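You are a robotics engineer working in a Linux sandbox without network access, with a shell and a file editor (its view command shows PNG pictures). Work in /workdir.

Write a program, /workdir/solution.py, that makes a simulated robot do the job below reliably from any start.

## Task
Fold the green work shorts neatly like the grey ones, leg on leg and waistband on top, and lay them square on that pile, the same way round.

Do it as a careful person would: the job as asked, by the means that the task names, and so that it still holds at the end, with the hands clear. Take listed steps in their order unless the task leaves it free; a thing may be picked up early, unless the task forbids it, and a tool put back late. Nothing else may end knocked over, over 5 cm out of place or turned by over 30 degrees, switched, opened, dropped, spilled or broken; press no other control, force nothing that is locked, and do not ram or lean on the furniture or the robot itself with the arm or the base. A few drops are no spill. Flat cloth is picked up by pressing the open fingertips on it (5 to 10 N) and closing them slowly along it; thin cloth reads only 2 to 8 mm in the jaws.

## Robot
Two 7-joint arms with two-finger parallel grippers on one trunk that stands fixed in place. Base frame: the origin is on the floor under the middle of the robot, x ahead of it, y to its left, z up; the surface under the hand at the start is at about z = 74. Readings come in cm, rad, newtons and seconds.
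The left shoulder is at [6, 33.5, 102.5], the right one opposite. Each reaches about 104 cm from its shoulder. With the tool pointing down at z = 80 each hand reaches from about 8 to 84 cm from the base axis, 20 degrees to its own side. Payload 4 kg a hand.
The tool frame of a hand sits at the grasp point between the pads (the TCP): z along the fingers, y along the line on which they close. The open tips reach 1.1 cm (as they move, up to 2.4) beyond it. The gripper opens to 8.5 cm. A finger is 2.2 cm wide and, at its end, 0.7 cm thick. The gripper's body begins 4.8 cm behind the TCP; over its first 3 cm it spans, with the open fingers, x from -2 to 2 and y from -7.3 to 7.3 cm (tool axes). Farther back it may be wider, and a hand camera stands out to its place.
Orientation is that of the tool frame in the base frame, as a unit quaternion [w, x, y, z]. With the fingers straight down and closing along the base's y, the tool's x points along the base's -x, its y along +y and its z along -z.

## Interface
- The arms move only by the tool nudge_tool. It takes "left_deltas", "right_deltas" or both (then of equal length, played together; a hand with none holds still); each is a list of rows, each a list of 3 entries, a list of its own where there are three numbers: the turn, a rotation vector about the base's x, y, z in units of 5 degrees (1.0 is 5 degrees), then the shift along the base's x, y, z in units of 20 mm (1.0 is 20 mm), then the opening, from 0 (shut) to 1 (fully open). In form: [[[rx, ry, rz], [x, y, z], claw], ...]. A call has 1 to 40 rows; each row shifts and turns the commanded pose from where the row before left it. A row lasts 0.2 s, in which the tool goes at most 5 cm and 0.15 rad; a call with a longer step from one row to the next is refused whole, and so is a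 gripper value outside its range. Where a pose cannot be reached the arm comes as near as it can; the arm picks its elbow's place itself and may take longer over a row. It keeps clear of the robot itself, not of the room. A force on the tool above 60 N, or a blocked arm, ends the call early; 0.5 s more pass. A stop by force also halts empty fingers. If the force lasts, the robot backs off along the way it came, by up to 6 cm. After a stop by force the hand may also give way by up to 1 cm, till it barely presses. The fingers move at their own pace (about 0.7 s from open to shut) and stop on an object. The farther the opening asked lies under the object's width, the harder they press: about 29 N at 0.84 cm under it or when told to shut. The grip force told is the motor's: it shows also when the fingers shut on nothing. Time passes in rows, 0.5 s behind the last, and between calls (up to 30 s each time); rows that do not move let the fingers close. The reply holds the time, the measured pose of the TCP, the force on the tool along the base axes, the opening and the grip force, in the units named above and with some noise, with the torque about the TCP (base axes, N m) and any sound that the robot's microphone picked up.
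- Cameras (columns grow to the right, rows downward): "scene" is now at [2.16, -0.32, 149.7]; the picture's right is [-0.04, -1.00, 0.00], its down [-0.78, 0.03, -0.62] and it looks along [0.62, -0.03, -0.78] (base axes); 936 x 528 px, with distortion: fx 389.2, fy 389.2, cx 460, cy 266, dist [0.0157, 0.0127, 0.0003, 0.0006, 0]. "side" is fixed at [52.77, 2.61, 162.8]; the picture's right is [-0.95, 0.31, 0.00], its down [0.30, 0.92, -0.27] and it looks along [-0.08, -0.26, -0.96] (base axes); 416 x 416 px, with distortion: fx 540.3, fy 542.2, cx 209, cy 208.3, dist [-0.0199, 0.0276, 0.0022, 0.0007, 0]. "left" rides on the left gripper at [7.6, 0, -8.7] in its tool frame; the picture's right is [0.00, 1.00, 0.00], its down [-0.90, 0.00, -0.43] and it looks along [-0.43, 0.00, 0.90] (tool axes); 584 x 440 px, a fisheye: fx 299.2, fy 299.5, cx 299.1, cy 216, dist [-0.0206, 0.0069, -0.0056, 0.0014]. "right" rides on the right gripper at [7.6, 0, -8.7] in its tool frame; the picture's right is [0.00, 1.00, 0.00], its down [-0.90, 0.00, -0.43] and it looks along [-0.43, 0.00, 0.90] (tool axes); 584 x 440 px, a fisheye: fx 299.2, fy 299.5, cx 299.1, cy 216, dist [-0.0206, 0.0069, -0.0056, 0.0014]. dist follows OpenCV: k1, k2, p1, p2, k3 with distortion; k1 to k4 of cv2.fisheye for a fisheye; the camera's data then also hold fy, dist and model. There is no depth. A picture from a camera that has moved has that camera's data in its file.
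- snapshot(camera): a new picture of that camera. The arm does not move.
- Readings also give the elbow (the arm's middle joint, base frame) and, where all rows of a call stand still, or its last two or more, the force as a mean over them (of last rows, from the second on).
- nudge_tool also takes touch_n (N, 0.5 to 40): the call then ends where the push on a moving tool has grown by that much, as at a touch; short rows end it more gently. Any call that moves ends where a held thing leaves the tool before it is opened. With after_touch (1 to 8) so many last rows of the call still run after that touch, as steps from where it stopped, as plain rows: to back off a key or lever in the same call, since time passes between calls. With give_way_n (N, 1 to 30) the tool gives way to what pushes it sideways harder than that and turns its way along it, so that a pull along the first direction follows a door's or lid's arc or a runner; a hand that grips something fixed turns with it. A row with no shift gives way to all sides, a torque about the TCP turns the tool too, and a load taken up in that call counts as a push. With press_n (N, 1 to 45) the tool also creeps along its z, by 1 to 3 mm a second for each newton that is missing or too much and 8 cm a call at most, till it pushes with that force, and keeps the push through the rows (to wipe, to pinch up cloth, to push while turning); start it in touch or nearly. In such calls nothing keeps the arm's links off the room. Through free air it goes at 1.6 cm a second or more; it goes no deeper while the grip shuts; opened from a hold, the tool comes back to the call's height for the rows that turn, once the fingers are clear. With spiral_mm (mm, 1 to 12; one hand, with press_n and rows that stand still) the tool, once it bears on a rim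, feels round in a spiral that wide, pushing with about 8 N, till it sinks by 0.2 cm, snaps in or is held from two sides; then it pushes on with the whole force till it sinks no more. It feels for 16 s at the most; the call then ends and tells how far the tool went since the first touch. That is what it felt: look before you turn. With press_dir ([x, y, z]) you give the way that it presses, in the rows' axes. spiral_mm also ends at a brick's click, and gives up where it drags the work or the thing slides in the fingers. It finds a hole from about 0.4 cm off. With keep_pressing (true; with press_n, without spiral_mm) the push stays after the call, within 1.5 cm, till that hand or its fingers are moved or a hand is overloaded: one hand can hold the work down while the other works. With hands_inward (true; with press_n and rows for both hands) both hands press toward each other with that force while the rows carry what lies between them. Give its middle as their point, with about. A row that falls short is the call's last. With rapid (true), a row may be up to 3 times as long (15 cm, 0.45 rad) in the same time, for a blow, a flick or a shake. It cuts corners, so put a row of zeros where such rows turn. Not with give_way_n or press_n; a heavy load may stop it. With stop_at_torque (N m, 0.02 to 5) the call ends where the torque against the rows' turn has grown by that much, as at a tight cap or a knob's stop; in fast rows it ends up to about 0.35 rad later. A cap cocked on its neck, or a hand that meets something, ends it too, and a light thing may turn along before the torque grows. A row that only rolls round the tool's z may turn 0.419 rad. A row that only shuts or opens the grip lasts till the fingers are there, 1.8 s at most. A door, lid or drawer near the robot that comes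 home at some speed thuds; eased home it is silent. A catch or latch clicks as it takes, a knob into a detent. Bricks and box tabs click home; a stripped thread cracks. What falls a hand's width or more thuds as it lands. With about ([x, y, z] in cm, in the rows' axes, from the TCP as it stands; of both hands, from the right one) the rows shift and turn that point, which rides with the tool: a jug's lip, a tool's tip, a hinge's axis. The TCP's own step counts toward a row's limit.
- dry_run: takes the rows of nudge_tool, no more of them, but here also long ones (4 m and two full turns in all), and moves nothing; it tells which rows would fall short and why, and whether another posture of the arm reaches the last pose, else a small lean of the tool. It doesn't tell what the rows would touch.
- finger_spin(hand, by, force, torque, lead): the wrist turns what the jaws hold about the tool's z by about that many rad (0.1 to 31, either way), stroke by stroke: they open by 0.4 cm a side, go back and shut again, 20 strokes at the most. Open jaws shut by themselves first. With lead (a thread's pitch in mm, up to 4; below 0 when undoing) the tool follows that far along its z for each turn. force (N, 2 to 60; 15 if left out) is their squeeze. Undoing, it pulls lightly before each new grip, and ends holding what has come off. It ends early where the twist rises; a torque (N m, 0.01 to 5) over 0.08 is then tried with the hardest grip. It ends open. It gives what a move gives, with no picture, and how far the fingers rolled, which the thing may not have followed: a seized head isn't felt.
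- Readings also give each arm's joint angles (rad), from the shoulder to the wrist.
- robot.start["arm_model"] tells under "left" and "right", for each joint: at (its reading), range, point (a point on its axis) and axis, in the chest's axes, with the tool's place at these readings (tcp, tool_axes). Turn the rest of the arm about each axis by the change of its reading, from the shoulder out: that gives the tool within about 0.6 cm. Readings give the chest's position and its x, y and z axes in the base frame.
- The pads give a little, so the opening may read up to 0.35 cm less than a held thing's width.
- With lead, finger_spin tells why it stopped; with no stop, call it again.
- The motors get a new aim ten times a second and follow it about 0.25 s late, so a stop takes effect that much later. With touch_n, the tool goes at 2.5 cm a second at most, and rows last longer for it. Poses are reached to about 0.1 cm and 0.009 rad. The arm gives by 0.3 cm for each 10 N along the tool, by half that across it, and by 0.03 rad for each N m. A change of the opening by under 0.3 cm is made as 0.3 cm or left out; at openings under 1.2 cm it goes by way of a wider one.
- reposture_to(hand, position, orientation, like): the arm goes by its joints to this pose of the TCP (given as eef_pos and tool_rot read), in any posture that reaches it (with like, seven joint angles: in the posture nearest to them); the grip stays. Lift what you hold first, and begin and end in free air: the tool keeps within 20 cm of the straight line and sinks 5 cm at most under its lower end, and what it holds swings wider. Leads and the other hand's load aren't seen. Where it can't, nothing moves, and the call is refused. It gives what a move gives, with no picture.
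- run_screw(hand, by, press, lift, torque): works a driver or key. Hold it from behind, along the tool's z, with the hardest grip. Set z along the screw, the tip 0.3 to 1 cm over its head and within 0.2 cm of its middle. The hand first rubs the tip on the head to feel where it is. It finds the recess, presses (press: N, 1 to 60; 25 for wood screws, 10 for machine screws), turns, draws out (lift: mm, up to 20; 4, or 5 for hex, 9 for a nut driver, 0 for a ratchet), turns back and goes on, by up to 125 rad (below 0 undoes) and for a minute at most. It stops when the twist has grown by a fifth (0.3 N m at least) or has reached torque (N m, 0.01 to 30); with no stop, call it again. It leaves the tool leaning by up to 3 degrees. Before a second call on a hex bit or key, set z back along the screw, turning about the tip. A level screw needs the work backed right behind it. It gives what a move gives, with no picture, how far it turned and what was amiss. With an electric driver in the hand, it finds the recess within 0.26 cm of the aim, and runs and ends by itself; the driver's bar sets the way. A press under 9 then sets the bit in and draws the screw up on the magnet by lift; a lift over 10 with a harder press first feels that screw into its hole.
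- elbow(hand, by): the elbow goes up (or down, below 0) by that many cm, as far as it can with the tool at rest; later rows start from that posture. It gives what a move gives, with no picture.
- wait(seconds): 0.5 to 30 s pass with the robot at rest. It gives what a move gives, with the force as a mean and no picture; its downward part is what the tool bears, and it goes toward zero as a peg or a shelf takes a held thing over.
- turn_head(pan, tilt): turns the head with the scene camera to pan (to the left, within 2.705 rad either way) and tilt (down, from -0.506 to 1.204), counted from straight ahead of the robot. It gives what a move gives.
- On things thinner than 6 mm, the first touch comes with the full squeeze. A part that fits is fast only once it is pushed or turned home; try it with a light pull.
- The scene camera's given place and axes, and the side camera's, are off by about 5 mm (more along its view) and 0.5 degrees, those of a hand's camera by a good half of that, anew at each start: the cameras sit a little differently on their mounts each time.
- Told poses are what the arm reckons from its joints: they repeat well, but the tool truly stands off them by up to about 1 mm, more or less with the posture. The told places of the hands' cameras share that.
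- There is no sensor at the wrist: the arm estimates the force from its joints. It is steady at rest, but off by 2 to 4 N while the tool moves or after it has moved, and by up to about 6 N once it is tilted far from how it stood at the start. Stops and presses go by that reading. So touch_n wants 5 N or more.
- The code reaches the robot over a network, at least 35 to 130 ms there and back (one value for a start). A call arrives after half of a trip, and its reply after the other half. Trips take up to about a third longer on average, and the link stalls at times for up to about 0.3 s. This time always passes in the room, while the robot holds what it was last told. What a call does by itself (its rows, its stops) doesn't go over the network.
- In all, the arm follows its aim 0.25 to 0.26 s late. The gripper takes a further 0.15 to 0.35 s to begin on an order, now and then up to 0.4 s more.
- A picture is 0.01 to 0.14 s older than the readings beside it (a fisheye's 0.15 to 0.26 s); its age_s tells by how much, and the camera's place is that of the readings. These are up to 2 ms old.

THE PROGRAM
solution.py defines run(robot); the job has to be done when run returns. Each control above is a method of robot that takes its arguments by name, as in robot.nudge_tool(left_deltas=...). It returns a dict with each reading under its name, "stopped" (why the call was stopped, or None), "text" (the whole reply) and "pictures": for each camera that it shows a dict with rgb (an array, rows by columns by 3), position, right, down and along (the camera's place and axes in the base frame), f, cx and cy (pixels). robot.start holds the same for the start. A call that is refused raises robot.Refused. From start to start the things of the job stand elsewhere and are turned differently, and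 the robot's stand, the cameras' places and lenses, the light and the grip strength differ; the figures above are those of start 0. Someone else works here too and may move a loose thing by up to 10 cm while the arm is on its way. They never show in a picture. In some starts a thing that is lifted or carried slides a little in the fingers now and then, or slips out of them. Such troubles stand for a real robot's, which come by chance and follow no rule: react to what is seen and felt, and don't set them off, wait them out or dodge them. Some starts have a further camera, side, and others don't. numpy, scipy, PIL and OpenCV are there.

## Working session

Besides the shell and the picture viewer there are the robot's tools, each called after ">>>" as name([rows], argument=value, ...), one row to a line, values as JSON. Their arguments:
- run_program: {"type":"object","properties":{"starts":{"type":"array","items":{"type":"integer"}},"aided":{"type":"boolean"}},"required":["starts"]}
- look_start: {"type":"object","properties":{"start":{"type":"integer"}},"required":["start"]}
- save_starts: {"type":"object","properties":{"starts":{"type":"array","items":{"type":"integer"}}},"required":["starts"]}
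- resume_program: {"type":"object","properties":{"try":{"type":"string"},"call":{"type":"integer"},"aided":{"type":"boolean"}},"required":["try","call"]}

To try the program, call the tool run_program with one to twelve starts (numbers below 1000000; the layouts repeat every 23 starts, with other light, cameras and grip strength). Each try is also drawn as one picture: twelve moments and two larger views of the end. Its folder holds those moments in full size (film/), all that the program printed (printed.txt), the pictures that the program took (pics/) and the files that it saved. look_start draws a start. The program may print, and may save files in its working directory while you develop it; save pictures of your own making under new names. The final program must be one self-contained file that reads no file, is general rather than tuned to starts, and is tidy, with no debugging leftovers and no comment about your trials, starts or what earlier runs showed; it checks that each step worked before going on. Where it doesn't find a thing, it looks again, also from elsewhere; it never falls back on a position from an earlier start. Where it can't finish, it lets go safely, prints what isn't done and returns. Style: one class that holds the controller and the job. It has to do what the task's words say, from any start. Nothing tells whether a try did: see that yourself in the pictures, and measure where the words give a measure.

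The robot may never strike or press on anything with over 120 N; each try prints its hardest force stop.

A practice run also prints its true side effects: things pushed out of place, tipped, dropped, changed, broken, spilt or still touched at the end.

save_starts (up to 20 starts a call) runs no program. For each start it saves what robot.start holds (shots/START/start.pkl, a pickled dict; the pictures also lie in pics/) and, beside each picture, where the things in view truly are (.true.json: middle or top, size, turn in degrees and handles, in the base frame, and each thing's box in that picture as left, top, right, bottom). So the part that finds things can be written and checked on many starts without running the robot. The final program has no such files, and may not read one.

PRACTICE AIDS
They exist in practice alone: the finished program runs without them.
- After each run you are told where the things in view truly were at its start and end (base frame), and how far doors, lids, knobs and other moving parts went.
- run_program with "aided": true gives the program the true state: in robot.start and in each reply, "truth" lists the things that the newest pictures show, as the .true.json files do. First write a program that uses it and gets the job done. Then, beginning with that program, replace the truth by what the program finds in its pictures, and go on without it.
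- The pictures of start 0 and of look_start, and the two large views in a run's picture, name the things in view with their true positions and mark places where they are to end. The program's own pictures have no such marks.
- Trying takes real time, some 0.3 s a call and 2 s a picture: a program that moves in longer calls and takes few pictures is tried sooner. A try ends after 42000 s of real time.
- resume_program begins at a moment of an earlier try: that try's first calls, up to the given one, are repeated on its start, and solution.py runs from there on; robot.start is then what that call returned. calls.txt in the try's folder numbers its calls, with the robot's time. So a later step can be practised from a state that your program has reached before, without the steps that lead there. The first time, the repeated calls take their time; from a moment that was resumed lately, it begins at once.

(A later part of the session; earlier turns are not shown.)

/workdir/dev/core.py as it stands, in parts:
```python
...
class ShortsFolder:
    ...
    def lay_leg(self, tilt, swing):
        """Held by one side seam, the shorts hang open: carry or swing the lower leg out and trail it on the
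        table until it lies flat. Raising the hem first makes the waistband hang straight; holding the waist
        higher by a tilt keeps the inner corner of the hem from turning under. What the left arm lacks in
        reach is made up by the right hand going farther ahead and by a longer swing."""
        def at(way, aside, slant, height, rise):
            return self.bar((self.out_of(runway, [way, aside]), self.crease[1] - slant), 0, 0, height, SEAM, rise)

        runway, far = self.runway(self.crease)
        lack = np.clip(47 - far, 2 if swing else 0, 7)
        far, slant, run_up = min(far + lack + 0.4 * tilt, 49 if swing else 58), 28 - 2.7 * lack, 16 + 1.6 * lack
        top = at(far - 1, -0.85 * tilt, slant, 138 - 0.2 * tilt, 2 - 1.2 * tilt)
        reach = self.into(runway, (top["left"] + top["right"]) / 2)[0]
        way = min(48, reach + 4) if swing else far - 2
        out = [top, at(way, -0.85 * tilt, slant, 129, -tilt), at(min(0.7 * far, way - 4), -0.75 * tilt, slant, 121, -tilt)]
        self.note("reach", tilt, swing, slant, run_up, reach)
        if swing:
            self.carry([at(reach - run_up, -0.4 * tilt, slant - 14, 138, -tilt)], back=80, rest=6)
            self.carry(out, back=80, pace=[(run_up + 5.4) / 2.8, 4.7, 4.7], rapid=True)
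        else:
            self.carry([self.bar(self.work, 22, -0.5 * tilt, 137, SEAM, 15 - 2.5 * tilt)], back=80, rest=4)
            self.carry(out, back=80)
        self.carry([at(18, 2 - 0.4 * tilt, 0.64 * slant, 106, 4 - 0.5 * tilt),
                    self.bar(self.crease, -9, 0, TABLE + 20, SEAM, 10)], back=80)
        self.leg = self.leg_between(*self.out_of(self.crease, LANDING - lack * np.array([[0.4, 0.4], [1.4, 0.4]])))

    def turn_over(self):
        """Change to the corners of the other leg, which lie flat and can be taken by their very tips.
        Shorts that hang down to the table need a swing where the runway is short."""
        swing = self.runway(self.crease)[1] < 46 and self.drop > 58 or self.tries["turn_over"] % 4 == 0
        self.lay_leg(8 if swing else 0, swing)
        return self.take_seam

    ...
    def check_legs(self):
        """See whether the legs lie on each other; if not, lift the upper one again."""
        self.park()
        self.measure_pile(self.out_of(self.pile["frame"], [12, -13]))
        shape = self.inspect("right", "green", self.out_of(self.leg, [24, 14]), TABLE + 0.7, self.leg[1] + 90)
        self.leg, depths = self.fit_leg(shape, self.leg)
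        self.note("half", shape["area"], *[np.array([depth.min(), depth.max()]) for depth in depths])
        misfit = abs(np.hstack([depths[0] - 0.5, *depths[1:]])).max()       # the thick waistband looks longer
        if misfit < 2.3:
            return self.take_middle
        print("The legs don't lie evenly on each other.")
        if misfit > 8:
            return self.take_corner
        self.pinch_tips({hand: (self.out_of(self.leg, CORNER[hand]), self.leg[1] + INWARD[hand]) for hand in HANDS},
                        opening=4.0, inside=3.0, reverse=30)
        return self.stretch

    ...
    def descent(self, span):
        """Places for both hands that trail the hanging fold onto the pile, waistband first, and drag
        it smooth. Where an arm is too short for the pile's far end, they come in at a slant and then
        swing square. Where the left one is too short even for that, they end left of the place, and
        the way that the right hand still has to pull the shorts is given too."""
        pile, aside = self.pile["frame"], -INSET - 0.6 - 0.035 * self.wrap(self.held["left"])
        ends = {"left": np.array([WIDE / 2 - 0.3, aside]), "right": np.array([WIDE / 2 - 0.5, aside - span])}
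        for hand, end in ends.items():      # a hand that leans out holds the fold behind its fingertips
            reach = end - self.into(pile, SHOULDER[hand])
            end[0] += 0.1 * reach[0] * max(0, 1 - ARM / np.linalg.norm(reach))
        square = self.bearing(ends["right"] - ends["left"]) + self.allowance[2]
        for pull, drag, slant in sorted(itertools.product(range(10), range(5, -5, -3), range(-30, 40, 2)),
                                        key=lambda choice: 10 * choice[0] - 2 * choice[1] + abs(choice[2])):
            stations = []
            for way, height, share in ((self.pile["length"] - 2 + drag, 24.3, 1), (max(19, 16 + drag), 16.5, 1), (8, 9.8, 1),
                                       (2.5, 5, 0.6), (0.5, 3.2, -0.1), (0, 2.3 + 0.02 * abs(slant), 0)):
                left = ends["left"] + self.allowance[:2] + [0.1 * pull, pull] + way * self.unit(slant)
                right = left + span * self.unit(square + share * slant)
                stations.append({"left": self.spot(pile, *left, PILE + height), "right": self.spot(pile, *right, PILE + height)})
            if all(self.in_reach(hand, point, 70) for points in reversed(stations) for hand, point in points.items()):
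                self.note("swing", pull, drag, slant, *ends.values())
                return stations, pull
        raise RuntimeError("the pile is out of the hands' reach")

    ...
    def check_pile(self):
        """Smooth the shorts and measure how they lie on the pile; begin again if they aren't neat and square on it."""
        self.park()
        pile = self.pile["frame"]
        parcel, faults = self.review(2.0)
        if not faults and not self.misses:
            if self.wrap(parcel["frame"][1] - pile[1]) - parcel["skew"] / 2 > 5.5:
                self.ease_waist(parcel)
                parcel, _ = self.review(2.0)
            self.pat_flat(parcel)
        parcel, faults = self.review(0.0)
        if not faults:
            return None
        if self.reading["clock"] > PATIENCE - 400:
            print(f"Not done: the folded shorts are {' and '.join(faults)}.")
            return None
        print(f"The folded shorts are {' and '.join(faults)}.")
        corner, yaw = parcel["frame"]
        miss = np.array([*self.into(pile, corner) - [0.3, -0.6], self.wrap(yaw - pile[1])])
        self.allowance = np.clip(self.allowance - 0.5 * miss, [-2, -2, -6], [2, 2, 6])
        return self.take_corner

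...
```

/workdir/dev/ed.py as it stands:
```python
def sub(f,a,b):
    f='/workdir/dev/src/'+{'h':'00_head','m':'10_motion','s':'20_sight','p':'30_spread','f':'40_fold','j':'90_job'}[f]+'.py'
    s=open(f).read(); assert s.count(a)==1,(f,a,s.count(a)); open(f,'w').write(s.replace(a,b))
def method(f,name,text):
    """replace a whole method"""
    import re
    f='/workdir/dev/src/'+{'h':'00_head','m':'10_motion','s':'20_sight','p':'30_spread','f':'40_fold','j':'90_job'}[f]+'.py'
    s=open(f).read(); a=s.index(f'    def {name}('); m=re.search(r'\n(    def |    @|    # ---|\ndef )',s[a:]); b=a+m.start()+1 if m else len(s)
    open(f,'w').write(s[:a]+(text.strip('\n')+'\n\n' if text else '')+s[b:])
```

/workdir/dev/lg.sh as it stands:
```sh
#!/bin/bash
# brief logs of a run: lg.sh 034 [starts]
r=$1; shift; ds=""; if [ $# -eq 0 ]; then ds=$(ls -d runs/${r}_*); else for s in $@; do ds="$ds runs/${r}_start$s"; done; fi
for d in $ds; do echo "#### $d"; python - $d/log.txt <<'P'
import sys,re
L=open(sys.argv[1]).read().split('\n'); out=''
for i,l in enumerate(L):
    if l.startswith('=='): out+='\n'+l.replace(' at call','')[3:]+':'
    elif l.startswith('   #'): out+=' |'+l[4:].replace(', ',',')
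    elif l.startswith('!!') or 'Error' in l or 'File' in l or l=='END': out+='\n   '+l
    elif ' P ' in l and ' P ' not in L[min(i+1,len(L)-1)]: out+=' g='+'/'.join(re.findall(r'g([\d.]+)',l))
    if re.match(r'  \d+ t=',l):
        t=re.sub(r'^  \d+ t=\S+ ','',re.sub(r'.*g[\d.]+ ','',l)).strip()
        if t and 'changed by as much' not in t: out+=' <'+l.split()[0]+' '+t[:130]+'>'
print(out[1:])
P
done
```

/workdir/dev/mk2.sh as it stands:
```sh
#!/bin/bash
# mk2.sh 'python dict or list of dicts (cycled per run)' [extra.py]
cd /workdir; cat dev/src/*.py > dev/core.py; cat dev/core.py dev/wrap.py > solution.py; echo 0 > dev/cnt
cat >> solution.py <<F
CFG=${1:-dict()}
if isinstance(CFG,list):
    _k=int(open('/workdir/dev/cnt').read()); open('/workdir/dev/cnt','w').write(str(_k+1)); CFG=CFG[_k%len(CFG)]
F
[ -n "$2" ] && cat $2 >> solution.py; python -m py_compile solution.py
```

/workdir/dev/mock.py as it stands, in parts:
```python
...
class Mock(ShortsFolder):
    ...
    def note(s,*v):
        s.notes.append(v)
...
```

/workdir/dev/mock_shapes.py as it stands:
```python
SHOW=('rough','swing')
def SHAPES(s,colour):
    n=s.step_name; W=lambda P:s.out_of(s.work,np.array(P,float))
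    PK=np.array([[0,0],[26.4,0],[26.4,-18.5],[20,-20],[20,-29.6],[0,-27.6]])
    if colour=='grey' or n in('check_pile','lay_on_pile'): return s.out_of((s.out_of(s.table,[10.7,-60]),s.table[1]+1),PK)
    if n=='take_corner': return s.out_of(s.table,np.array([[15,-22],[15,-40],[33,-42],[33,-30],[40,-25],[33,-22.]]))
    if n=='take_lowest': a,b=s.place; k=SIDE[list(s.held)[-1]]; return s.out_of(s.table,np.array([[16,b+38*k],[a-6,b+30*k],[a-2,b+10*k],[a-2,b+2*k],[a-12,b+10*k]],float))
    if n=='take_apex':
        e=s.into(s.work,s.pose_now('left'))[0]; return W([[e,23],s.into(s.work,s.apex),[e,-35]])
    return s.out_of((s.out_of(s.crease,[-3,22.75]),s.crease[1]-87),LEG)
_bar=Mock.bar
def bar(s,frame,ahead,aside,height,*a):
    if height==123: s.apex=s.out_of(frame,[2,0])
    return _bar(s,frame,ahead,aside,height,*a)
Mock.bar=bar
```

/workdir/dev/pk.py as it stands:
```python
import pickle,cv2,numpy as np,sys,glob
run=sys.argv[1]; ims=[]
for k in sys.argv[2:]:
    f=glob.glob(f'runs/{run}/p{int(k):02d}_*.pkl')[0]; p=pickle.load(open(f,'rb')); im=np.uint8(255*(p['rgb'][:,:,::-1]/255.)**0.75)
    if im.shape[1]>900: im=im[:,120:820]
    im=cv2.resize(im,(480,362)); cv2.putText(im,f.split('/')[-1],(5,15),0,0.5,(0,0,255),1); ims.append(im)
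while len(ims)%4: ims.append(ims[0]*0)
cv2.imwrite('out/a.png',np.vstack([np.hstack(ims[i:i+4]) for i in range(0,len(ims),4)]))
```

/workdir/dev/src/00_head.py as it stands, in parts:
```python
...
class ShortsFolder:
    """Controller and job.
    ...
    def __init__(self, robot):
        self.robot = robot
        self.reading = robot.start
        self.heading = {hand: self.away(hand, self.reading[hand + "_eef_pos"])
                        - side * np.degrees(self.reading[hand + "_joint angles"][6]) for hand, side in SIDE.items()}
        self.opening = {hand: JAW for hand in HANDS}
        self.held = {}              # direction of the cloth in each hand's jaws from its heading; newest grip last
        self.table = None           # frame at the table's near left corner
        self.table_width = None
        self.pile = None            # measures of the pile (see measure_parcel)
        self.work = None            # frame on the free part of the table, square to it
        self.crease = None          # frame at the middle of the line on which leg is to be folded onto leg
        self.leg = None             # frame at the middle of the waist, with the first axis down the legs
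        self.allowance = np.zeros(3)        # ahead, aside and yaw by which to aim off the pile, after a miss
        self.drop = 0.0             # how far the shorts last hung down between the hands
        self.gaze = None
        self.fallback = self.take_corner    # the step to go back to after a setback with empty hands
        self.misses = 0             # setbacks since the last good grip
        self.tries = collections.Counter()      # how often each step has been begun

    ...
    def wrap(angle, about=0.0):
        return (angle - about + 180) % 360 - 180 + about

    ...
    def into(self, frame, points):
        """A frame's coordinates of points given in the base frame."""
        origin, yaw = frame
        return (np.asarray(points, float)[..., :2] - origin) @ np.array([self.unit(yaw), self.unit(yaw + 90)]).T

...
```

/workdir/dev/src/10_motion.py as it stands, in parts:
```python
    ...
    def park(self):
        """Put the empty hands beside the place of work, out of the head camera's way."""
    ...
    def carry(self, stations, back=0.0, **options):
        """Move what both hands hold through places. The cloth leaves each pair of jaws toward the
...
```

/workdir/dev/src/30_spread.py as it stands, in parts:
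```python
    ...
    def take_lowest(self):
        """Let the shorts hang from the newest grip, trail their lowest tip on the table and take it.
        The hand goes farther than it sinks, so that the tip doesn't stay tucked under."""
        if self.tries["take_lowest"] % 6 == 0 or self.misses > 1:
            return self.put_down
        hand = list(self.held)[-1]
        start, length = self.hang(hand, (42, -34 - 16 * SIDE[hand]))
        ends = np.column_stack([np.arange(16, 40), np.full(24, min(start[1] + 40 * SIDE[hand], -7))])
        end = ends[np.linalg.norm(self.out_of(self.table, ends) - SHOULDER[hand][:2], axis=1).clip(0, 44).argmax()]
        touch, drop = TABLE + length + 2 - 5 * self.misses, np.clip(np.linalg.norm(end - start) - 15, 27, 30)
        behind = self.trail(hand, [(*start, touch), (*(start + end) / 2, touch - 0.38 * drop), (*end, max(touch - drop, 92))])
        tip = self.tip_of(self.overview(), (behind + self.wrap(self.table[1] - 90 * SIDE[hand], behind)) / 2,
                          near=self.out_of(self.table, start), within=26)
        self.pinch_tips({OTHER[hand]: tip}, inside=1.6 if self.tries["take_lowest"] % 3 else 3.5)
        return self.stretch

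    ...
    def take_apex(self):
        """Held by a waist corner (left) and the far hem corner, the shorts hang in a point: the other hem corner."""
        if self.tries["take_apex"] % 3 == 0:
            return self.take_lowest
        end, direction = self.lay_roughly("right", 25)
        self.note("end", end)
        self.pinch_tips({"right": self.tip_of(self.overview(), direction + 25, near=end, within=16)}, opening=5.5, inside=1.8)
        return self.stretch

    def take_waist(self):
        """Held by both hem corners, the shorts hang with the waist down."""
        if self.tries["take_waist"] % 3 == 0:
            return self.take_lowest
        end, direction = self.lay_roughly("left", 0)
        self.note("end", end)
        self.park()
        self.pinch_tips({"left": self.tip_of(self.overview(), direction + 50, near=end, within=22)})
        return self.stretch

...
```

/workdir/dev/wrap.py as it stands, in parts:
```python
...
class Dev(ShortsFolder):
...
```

View /workdir/out/a.png

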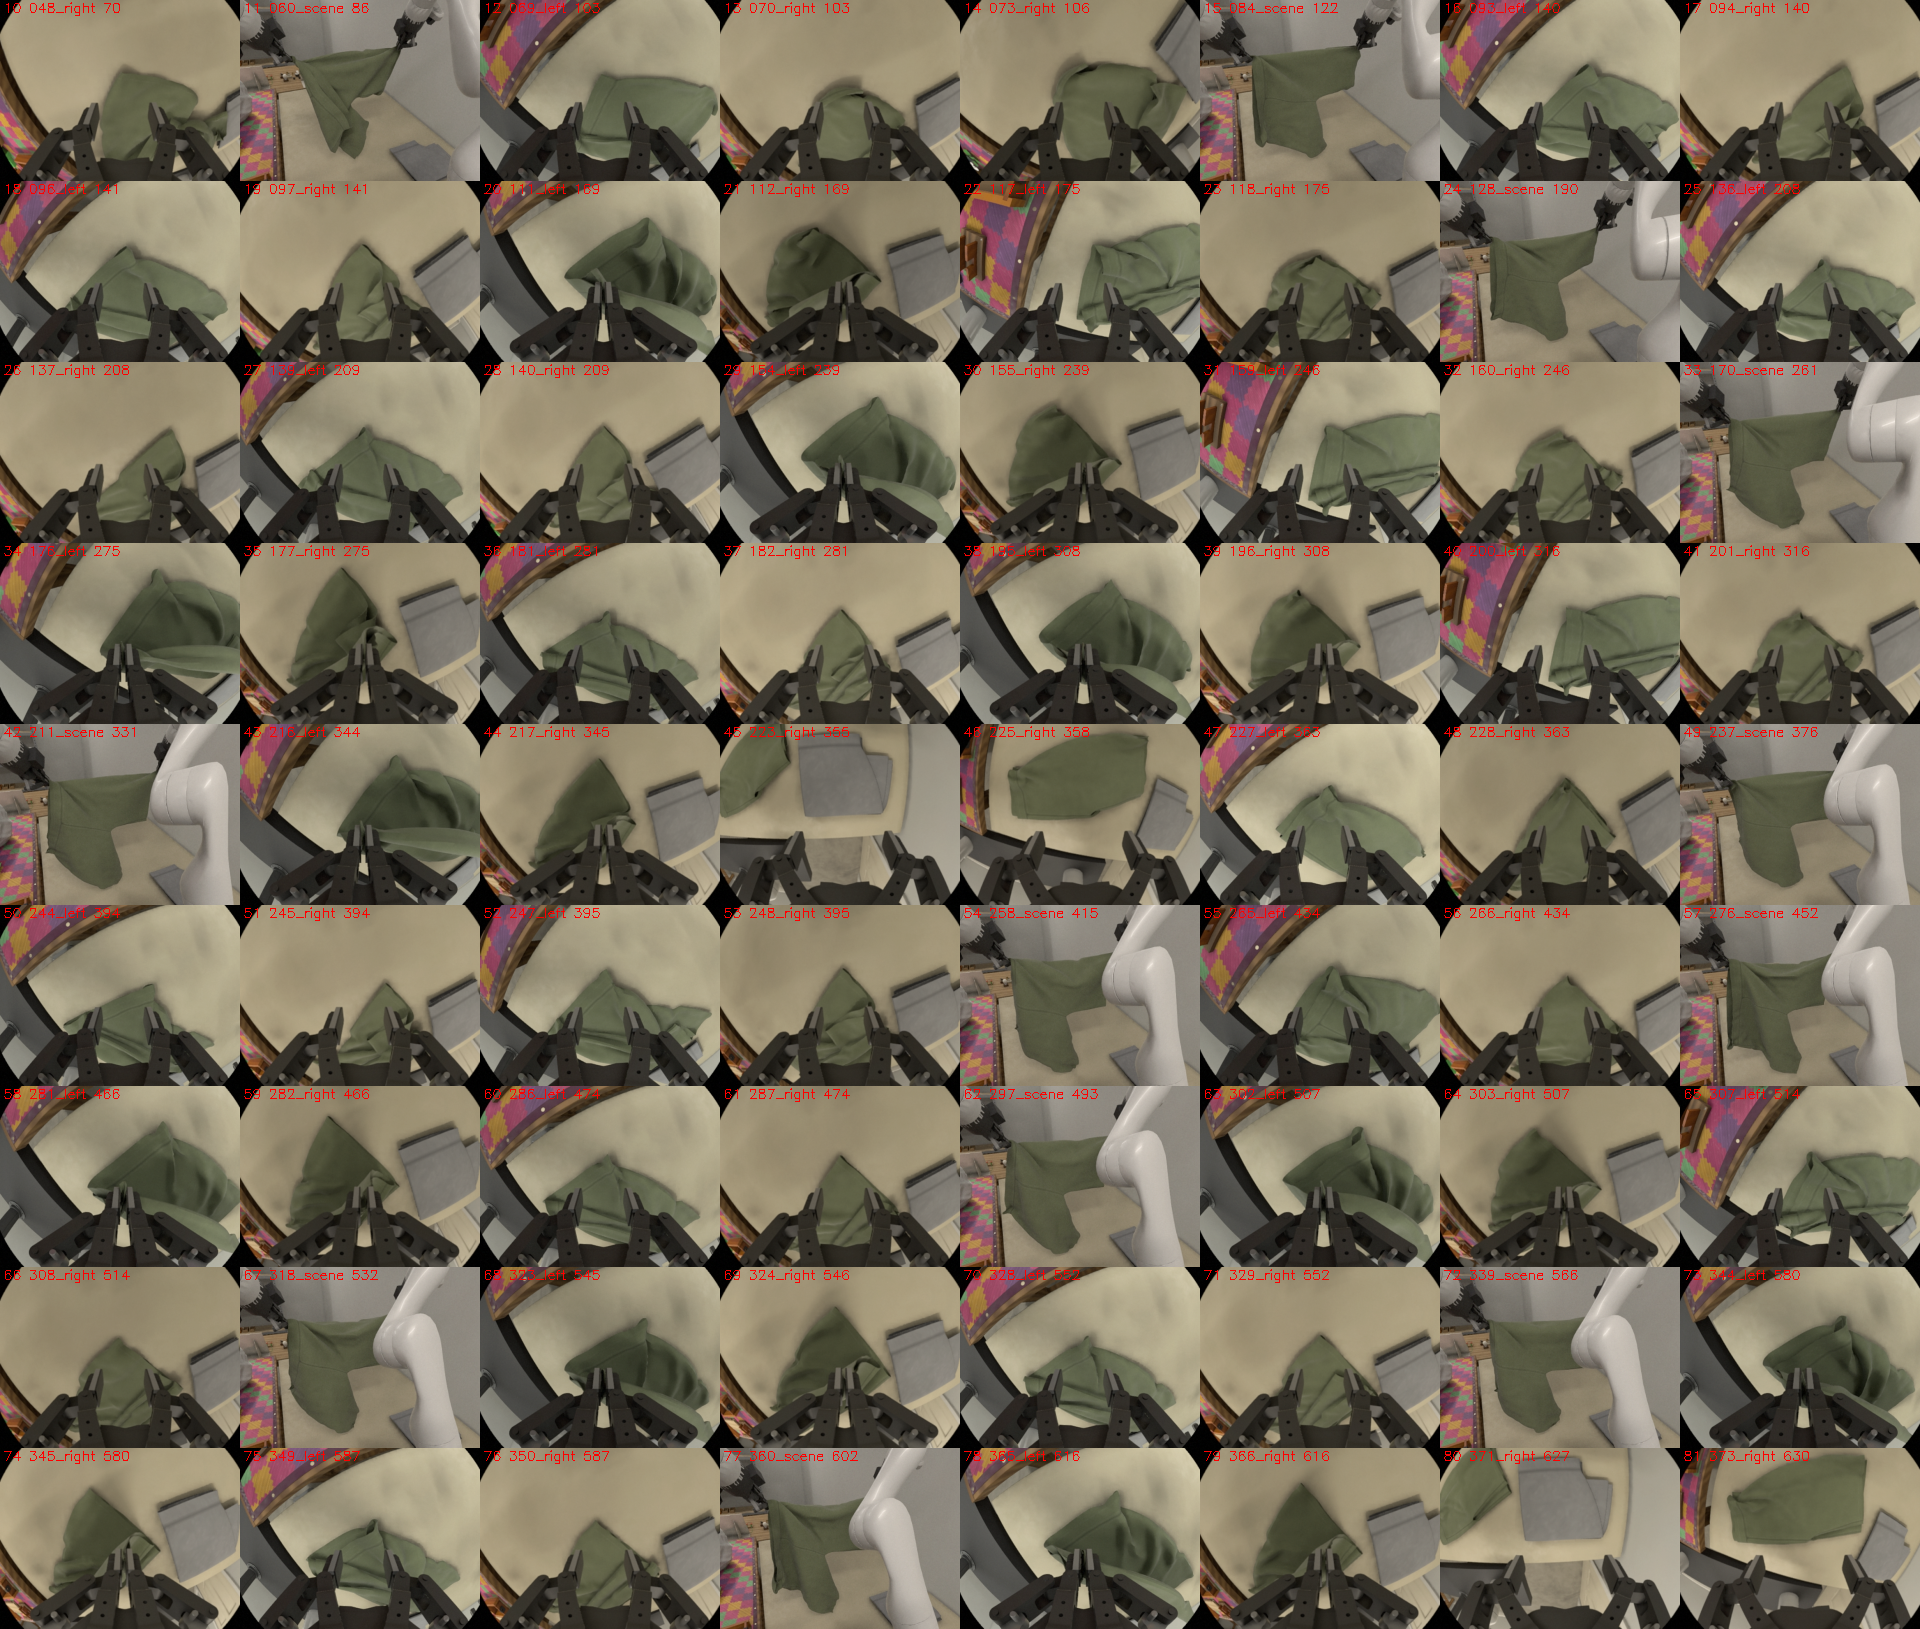

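```bash
cd /workdir/dev; cp -r src src_v10; cat > z.py <<'E'
from ed import *
sub('f','''        misfit = abs(np.hstack([depths[0] - 0.5, *depths[1:]])).max()       # the thick waistband looks longer
''','''        depths = np.hstack([depths[0] - 0.5, *depths[1:]])          # the thick waistband looks longer
        misfit = abs(depths - depths.mean().clip(0, 0.7)).max()     # a camera that sits low sees everything larger
''')
sub('f','''            if self.wrap(parcel["frame"][1] - pile[1]) - parcel["skew"] / 2 > 5.5:
''','''            side_turn = self.wrap(parcel["frame"][1] - pile[1]) - parcel["skew"] / 2
            if side_turn > 5.5 or self.into(pile, parcel["edge"])[:, 1].max() > 1.8:
''')
sub('f','[0.1 * pull, pull]','[0.17 * pull, pull]')
sub('p','''        if self.tries["take_lowest"] % 6 == 0 or self.misses > 1:
            return self.put_down
''','''        if self.tries["take_lowest"] > 7 or self.misses > 1:
            return self.put_down
        self.tries["take_apex"] = self.tries["take_waist"] = 0
''')
sub('p','self.tries["take_apex"] % 3 == 0','self.tries["take_apex"] > 2')
sub('p','self.tries["take_waist"] % 3 == 0','self.tries["take_waist"] > 2')
sub('p','''        self.fallback = self.take_corner
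        self.park()
''','''        self.fallback, self.tries["take_lowest"] = self.take_corner, 0
        self.park()
''')
sub('f','''        self.lay_leg(8 if swing else 0, swing)
''','''        self.tries["take_lowest"] = 0
        self.lay_leg(8 if swing else 0, swing)
''')
sub('f','''        self.carry([at(18, 2 - 0.4 * tilt,''','''        draw = self.draw_for(reach, swing)
        self.carry([at(18, 2 - 0.4 * tilt + draw,''')
sub('f','''    def turn_over(self):''','''    def draw_for(self, reach, swing):
        return 0

    def turn_over(self):''')
sub('h','# how often each step has been begun','# how often each step has been begun lately')
E
python z.py; grep "^== " ../runs/080_start25/log.txt | head -12
cat > x_draw.py <<'E'
PLAN=[(6,False),(6,False),(9,False),(4,True),(6,False)]
def _la(s):
    s.dr,sw=PLAN[s.tries['lay_again']-1]; s.note('variant',s.dr,sw); s.lay_leg(8 if sw else 9,sw); return s.fold_legs
_la.__name__='lay_again'; Dev.lay_again=_la; Dev.dr=6; Dev.draw_for=lambda s,r,sw: s.dr
class Again(Exception): pass
_note=Dev.note
def _n(s,*v):
    _note(s,*v)
    if v[0]=='close' and s.tries['lay_again']<len(PLAN) and s.robot.clock<CFG['until']-45: raise Again
Dev.note=_n
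def fold_legs(s):
    try: return ShortsFolder.fold_legs(s)
    except Again: return s.take_seam
Dev.fold_legs=fold_legs
E
C=$(grep -m1 "^== take_seam" ../runs/080_start25/log.txt | awk '{print $5}'); echo call $C; cd ..; bash dev/mk2.sh "dict(fails=1,until=325,stop=['take_middle','take_corner','take_lowest'],call=$C,**{'try':'080_start25'})" dev/x_draw.py; python dev/mock.py 8 19
```

```text
== survey at call 0 t=0
== take_corner at call 5 t=10
== take_lowest at call 16 t=29
== stretch at call 28 t=56
== take_apex at call 33 t=64
== stretch at call 45 t=85
== turn_over at call 50 t=94
== take_seam at call 53 t=104
== lay_again at call 63 t=123
== fold_legs at call 67 t=136
== check_legs at call 72 t=145
== take_middle at call 77 t=155
call 53
8 t=165 check_pile [4, 25, 40] [6, 5, 34] take_middle.gap=15 lay_on_pile.gap=15 lay_on_pile.l.bend=9
19 t=160 check_pile [4, 25, 40] [0, 5, 26] take_middle.gap=13 lay_on_pile.gap=15
```

>>> resume_program(try="080_start25", call=53, aided=true)

```text
start 25: the program ran to its end; ended at 331 s after 123 calls; force stops 0; side effects: ws shorts is still touched; picture: runs/090_start25/film.png
truly, at the start (base frame, cm): green shorts middle [47.0, -20.6, 77.3], its own corners (two of the hem, then the upper outer ends) [[43.2, -17.6, 74.1], [38.5, -28.4, 74.1], [47.7, -34.5, 74.4], [56.5, -22.2, 74.3]], the middle of its top edge [45.6, -28.5, 74.1], 19% lying open; sample box middle [59.2, 20.9, 82.6], turned -93.0 degrees; notched end middle [40.7, 21.5, 82.5], turned -93.0 degrees; plain end middle [40.9, 26.3, 82.5], turned -93.0 degrees
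truly, at the end (base frame, cm): green shorts middle [51.3, -28.5, 98.4], its own corners (two of the hem, then the upper outer ends) [[53.8, -51.6, 128.4], [45.8, -48.4, 75.5], [55.0, -6.6, 84.2], [53.0, -9.0, 116.3]], the middle of its top edge [54.6, -7.6, 103.9], 21% lying open
The legs don't lie evenly on each other.
```

```bash
cd /workdir; bash dev/lg.sh 090 | sed -E 's/<[0-9]+ (J|NECK)[^>]*>//g; s/\| ?tip [^|g]*//g' | cut -c1-220; python dev/pk.py 090_start25 $(ls runs/090_start25 | grep -E "fold_legs|check_legs" | cut -c2-3 | head -12)
```

```text
#### runs/090_start25
take_seam 53 t=0: g=0.28/0.28 | span 45.5
lay_again 64 t=122: | variant 6 False | reach 9 False 28.0 16.0 39.6 
fold_legs 67 t=132: | close [19.3,19.8] [28.2,-24.4] 45.1 1.2
take_seam 70 t=135: g=0.48/0.32 | span 44.3
lay_again 81 t=157: | variant 6 False | reach 9 False 28.0 16.0 39.6 
fold_legs 84 t=167: | close [14.4,24.3] [26.5,-19.5] 45.5 0.1
take_seam 87 t=171: g=0.24/0.4 | span 44.2
lay_again 98 t=188: | variant 9 False | reach 9 False 28.0 16.0 39.6 
fold_legs 101 t=197: | close [15.5,21.7] [26.0,-24.2] 47.1 1.5
take_seam 104 t=200: g=0.44/0.36 | span 45.2
lay_again 115 t=219: | variant 4 True | reach 8 True 22.6 19.2 43.0 
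fold_legs 118 t=229: | close [14.7,22.8] [26.9,-18.6] 43.2 0.7
take_seam 121 t=232: g=0.32/0.72 | span 41.9 | drape 42.9 -0.5 62.5 8.0 1947.8
lay_again 135 t=254: | variant 6 False | reach 9 False 28.0 16.0 39.6 
fold_legs 138 t=265: | close [17.5,21.5] [25.3,-22.9] 45.1 0.1
check_legs 143 t=272: | half 1076.3 [0.1,2.0] [0.6,0.6] [-1.1,-0.0] [-1.4,-0.8] [-1.2,-0.6] [-0.2,0.6] [-0.4,0.4] [-2.3,0.3] [-2.3,0.3] g=0.48/0.4
stretch 155 t=290: | drape 42.3 -2.5 57.5 8.6 1656.2
turn_over 159 t=297: | reach 0 False 28.0 16.0 47.0  
take_seam 162 t=307:   g=0.44/0.36 | span 44.3
lay_again 176 t=331:
   END
```

View /workdir/out/a.png

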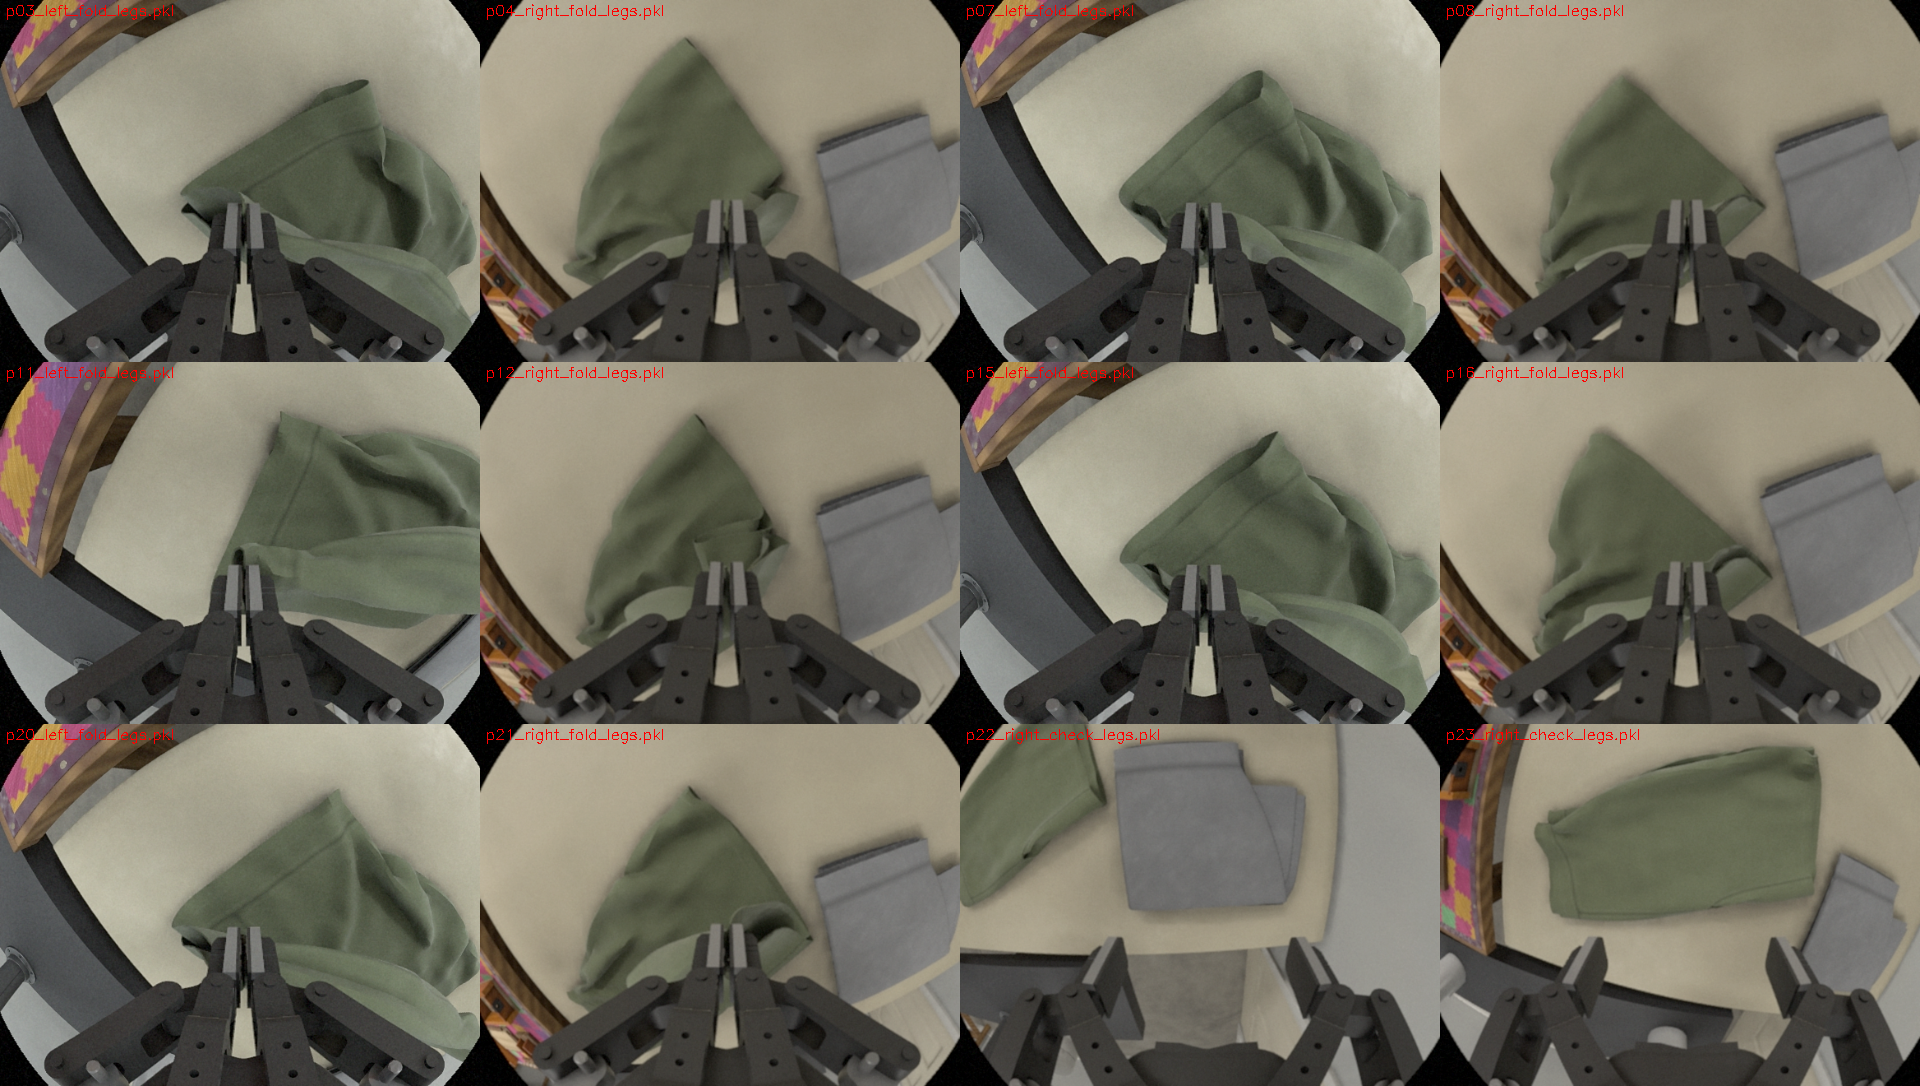

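```bash
cd /workdir/dev; cat > z.py <<'E'
from ed import *
sub('f','''depths.mean().clip(0, 0.7)).max()     # a camera that sits low sees everything larger''','''depths.mean().clip(-0.7, 0.7)).max()      # the camera's error changes the overall size''')
sub('f','''*depths[1:]])          # the thick''','''*depths[1:]])              # the thick''')
E
python z.py; sed -i 's/^PLAN=.*/PLAN=[(10,False),(13,False),(10,False),(13,False),(10,False)]/; s/Dev.dr=6/Dev.dr=0/' x_draw.py; cd ..; bash dev/mk2.sh "dict(fails=1,until=330,stop=['take_middle','take_corner','take_lowest','turn_over'],call=53,**{'try':'080_start25'})" dev/x_draw.py
```

```text
(no output)
```

>>> resume_program(try="080_start25", call=53, aided=true)

```text
start 25: the program crashed; ended at 292 s after 99 calls; force stops 0; side effects: ws shorts is still touched; picture: runs/091_start25/film.png
truly, at the start (base frame, cm): green shorts middle [47.0, -20.6, 77.3], its own corners (two of the hem, then the upper outer ends) [[43.2, -17.6, 74.1], [38.5, -28.4, 74.1], [47.7, -34.5, 74.4], [56.5, -22.2, 74.3]], the middle of its top edge [45.6, -28.5, 74.1], 19% lying open; sample box middle [59.2, 20.9, 82.6], turned -93.0 degrees; notched end middle [40.7, 21.5, 82.5], turned -93.0 degrees; plain end middle [40.9, 26.3, 82.5], turned -93.0 degrees
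truly, at the end (base frame, cm): green shorts middle [58.8, -23.6, 113.3], its own corners (two of the hem, then the upper outer ends) [[58.8, -51.2, 134.7], [55.6, -30.7, 78.1], [67.7, -4.9, 106.8], [59.9, -8.8, 136.2]], the middle of its top edge [61.6, -6.1, 125.5], 20% lying open
The lower leg doesn't lie flat.
Traceback (most recent call last):
  File "solution.py", line 1228, in run
    d.run()
    ~~~~~^^
  File "solution.py", line 1167, in run
    step = self.do(step)
  File "solution.py", line 1216, in do
    try: return step()
                ~~~~^^
  File "solution.py", line 1237, in _la
    s.dr,sw=PLAN[s.tries['lay_again']-1]; s.note('variant',s.dr,sw); s.lay_leg(8 if sw else 9,sw); return s.fold_legs
            ~~~~^^^^^^^^^^^^^^^^^^^^^^^^
IndexError: list index out of range
```

```bash
cd /workdir; bash dev/lg.sh 091 | sed -E 's/<[0-9]+ (J|NECK)[^>]*>//g; s/\| ?tip [^|g]*//g' | cut -c1-220; python dev/pk.py 091_start25 $(ls runs/091_start25 | grep -E "fold_legs|check_legs" | cut -c2-3 | head -12)
```

```text
#### runs/091_start25
take_seam 53 t=0: g=0.28/0.28 | span 45.4
lay_again 64 t=125: | variant 10 False | reach 9 False 28.0 16.0 39.6 
fold_legs 67 t=135: | close [19.4,21.6] [28.3,-23.4] 45.9 1.2
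take_seam 70 t=138: g=0.8/0.64 | span 44.8
lay_again 81 t=158: | variant 13 False | reach 9 False 28.0 16.0 39.6 
fold_legs 84 t=169: | close [16.2,22.9] [23.6,-22.4] 45.9 1.7
take_seam 87 t=172: g=0.28/0.32 | span 43.8
lay_again 98 t=191: | variant 10 False | reach 9 False 28.0 16.0 39.6 
fold_legs 101 t=201: | close [15.0,24.4] [24.1,-20.7] 45.9 0.6
take_seam 104 t=204: g=0.4/0.36 | span 44.4
lay_again 115 t=224: | variant 13 False | reach 9 False 28.0 16.0 39.6 
fold_legs 118 t=234: | close [14.9,24.2] [23.2,-20.2] 45.1 2.2
take_seam 121 t=237: g=0.32/0.36 | span 43.6
lay_again 132 t=257: | variant 10 False | reach 9 False 28.0 16.0 39.6
fold_legs 135 t=266: | close [16.1,22.6] [25.1,-21.4] 44.9 1.0
take_seam 138 t=269: g=0.32/0.4 | span 43.2 | drape 43.0 0.5 63.5 6.8 1769.8
lay_again 152 t=292:
     File "solution.py", line 1228, in run
     File "solution.py", line 1167, in run
     File "solution.py", line 1216, in do
     File "solution.py", line 1237, in _la
   IndexError: list index out of range
```

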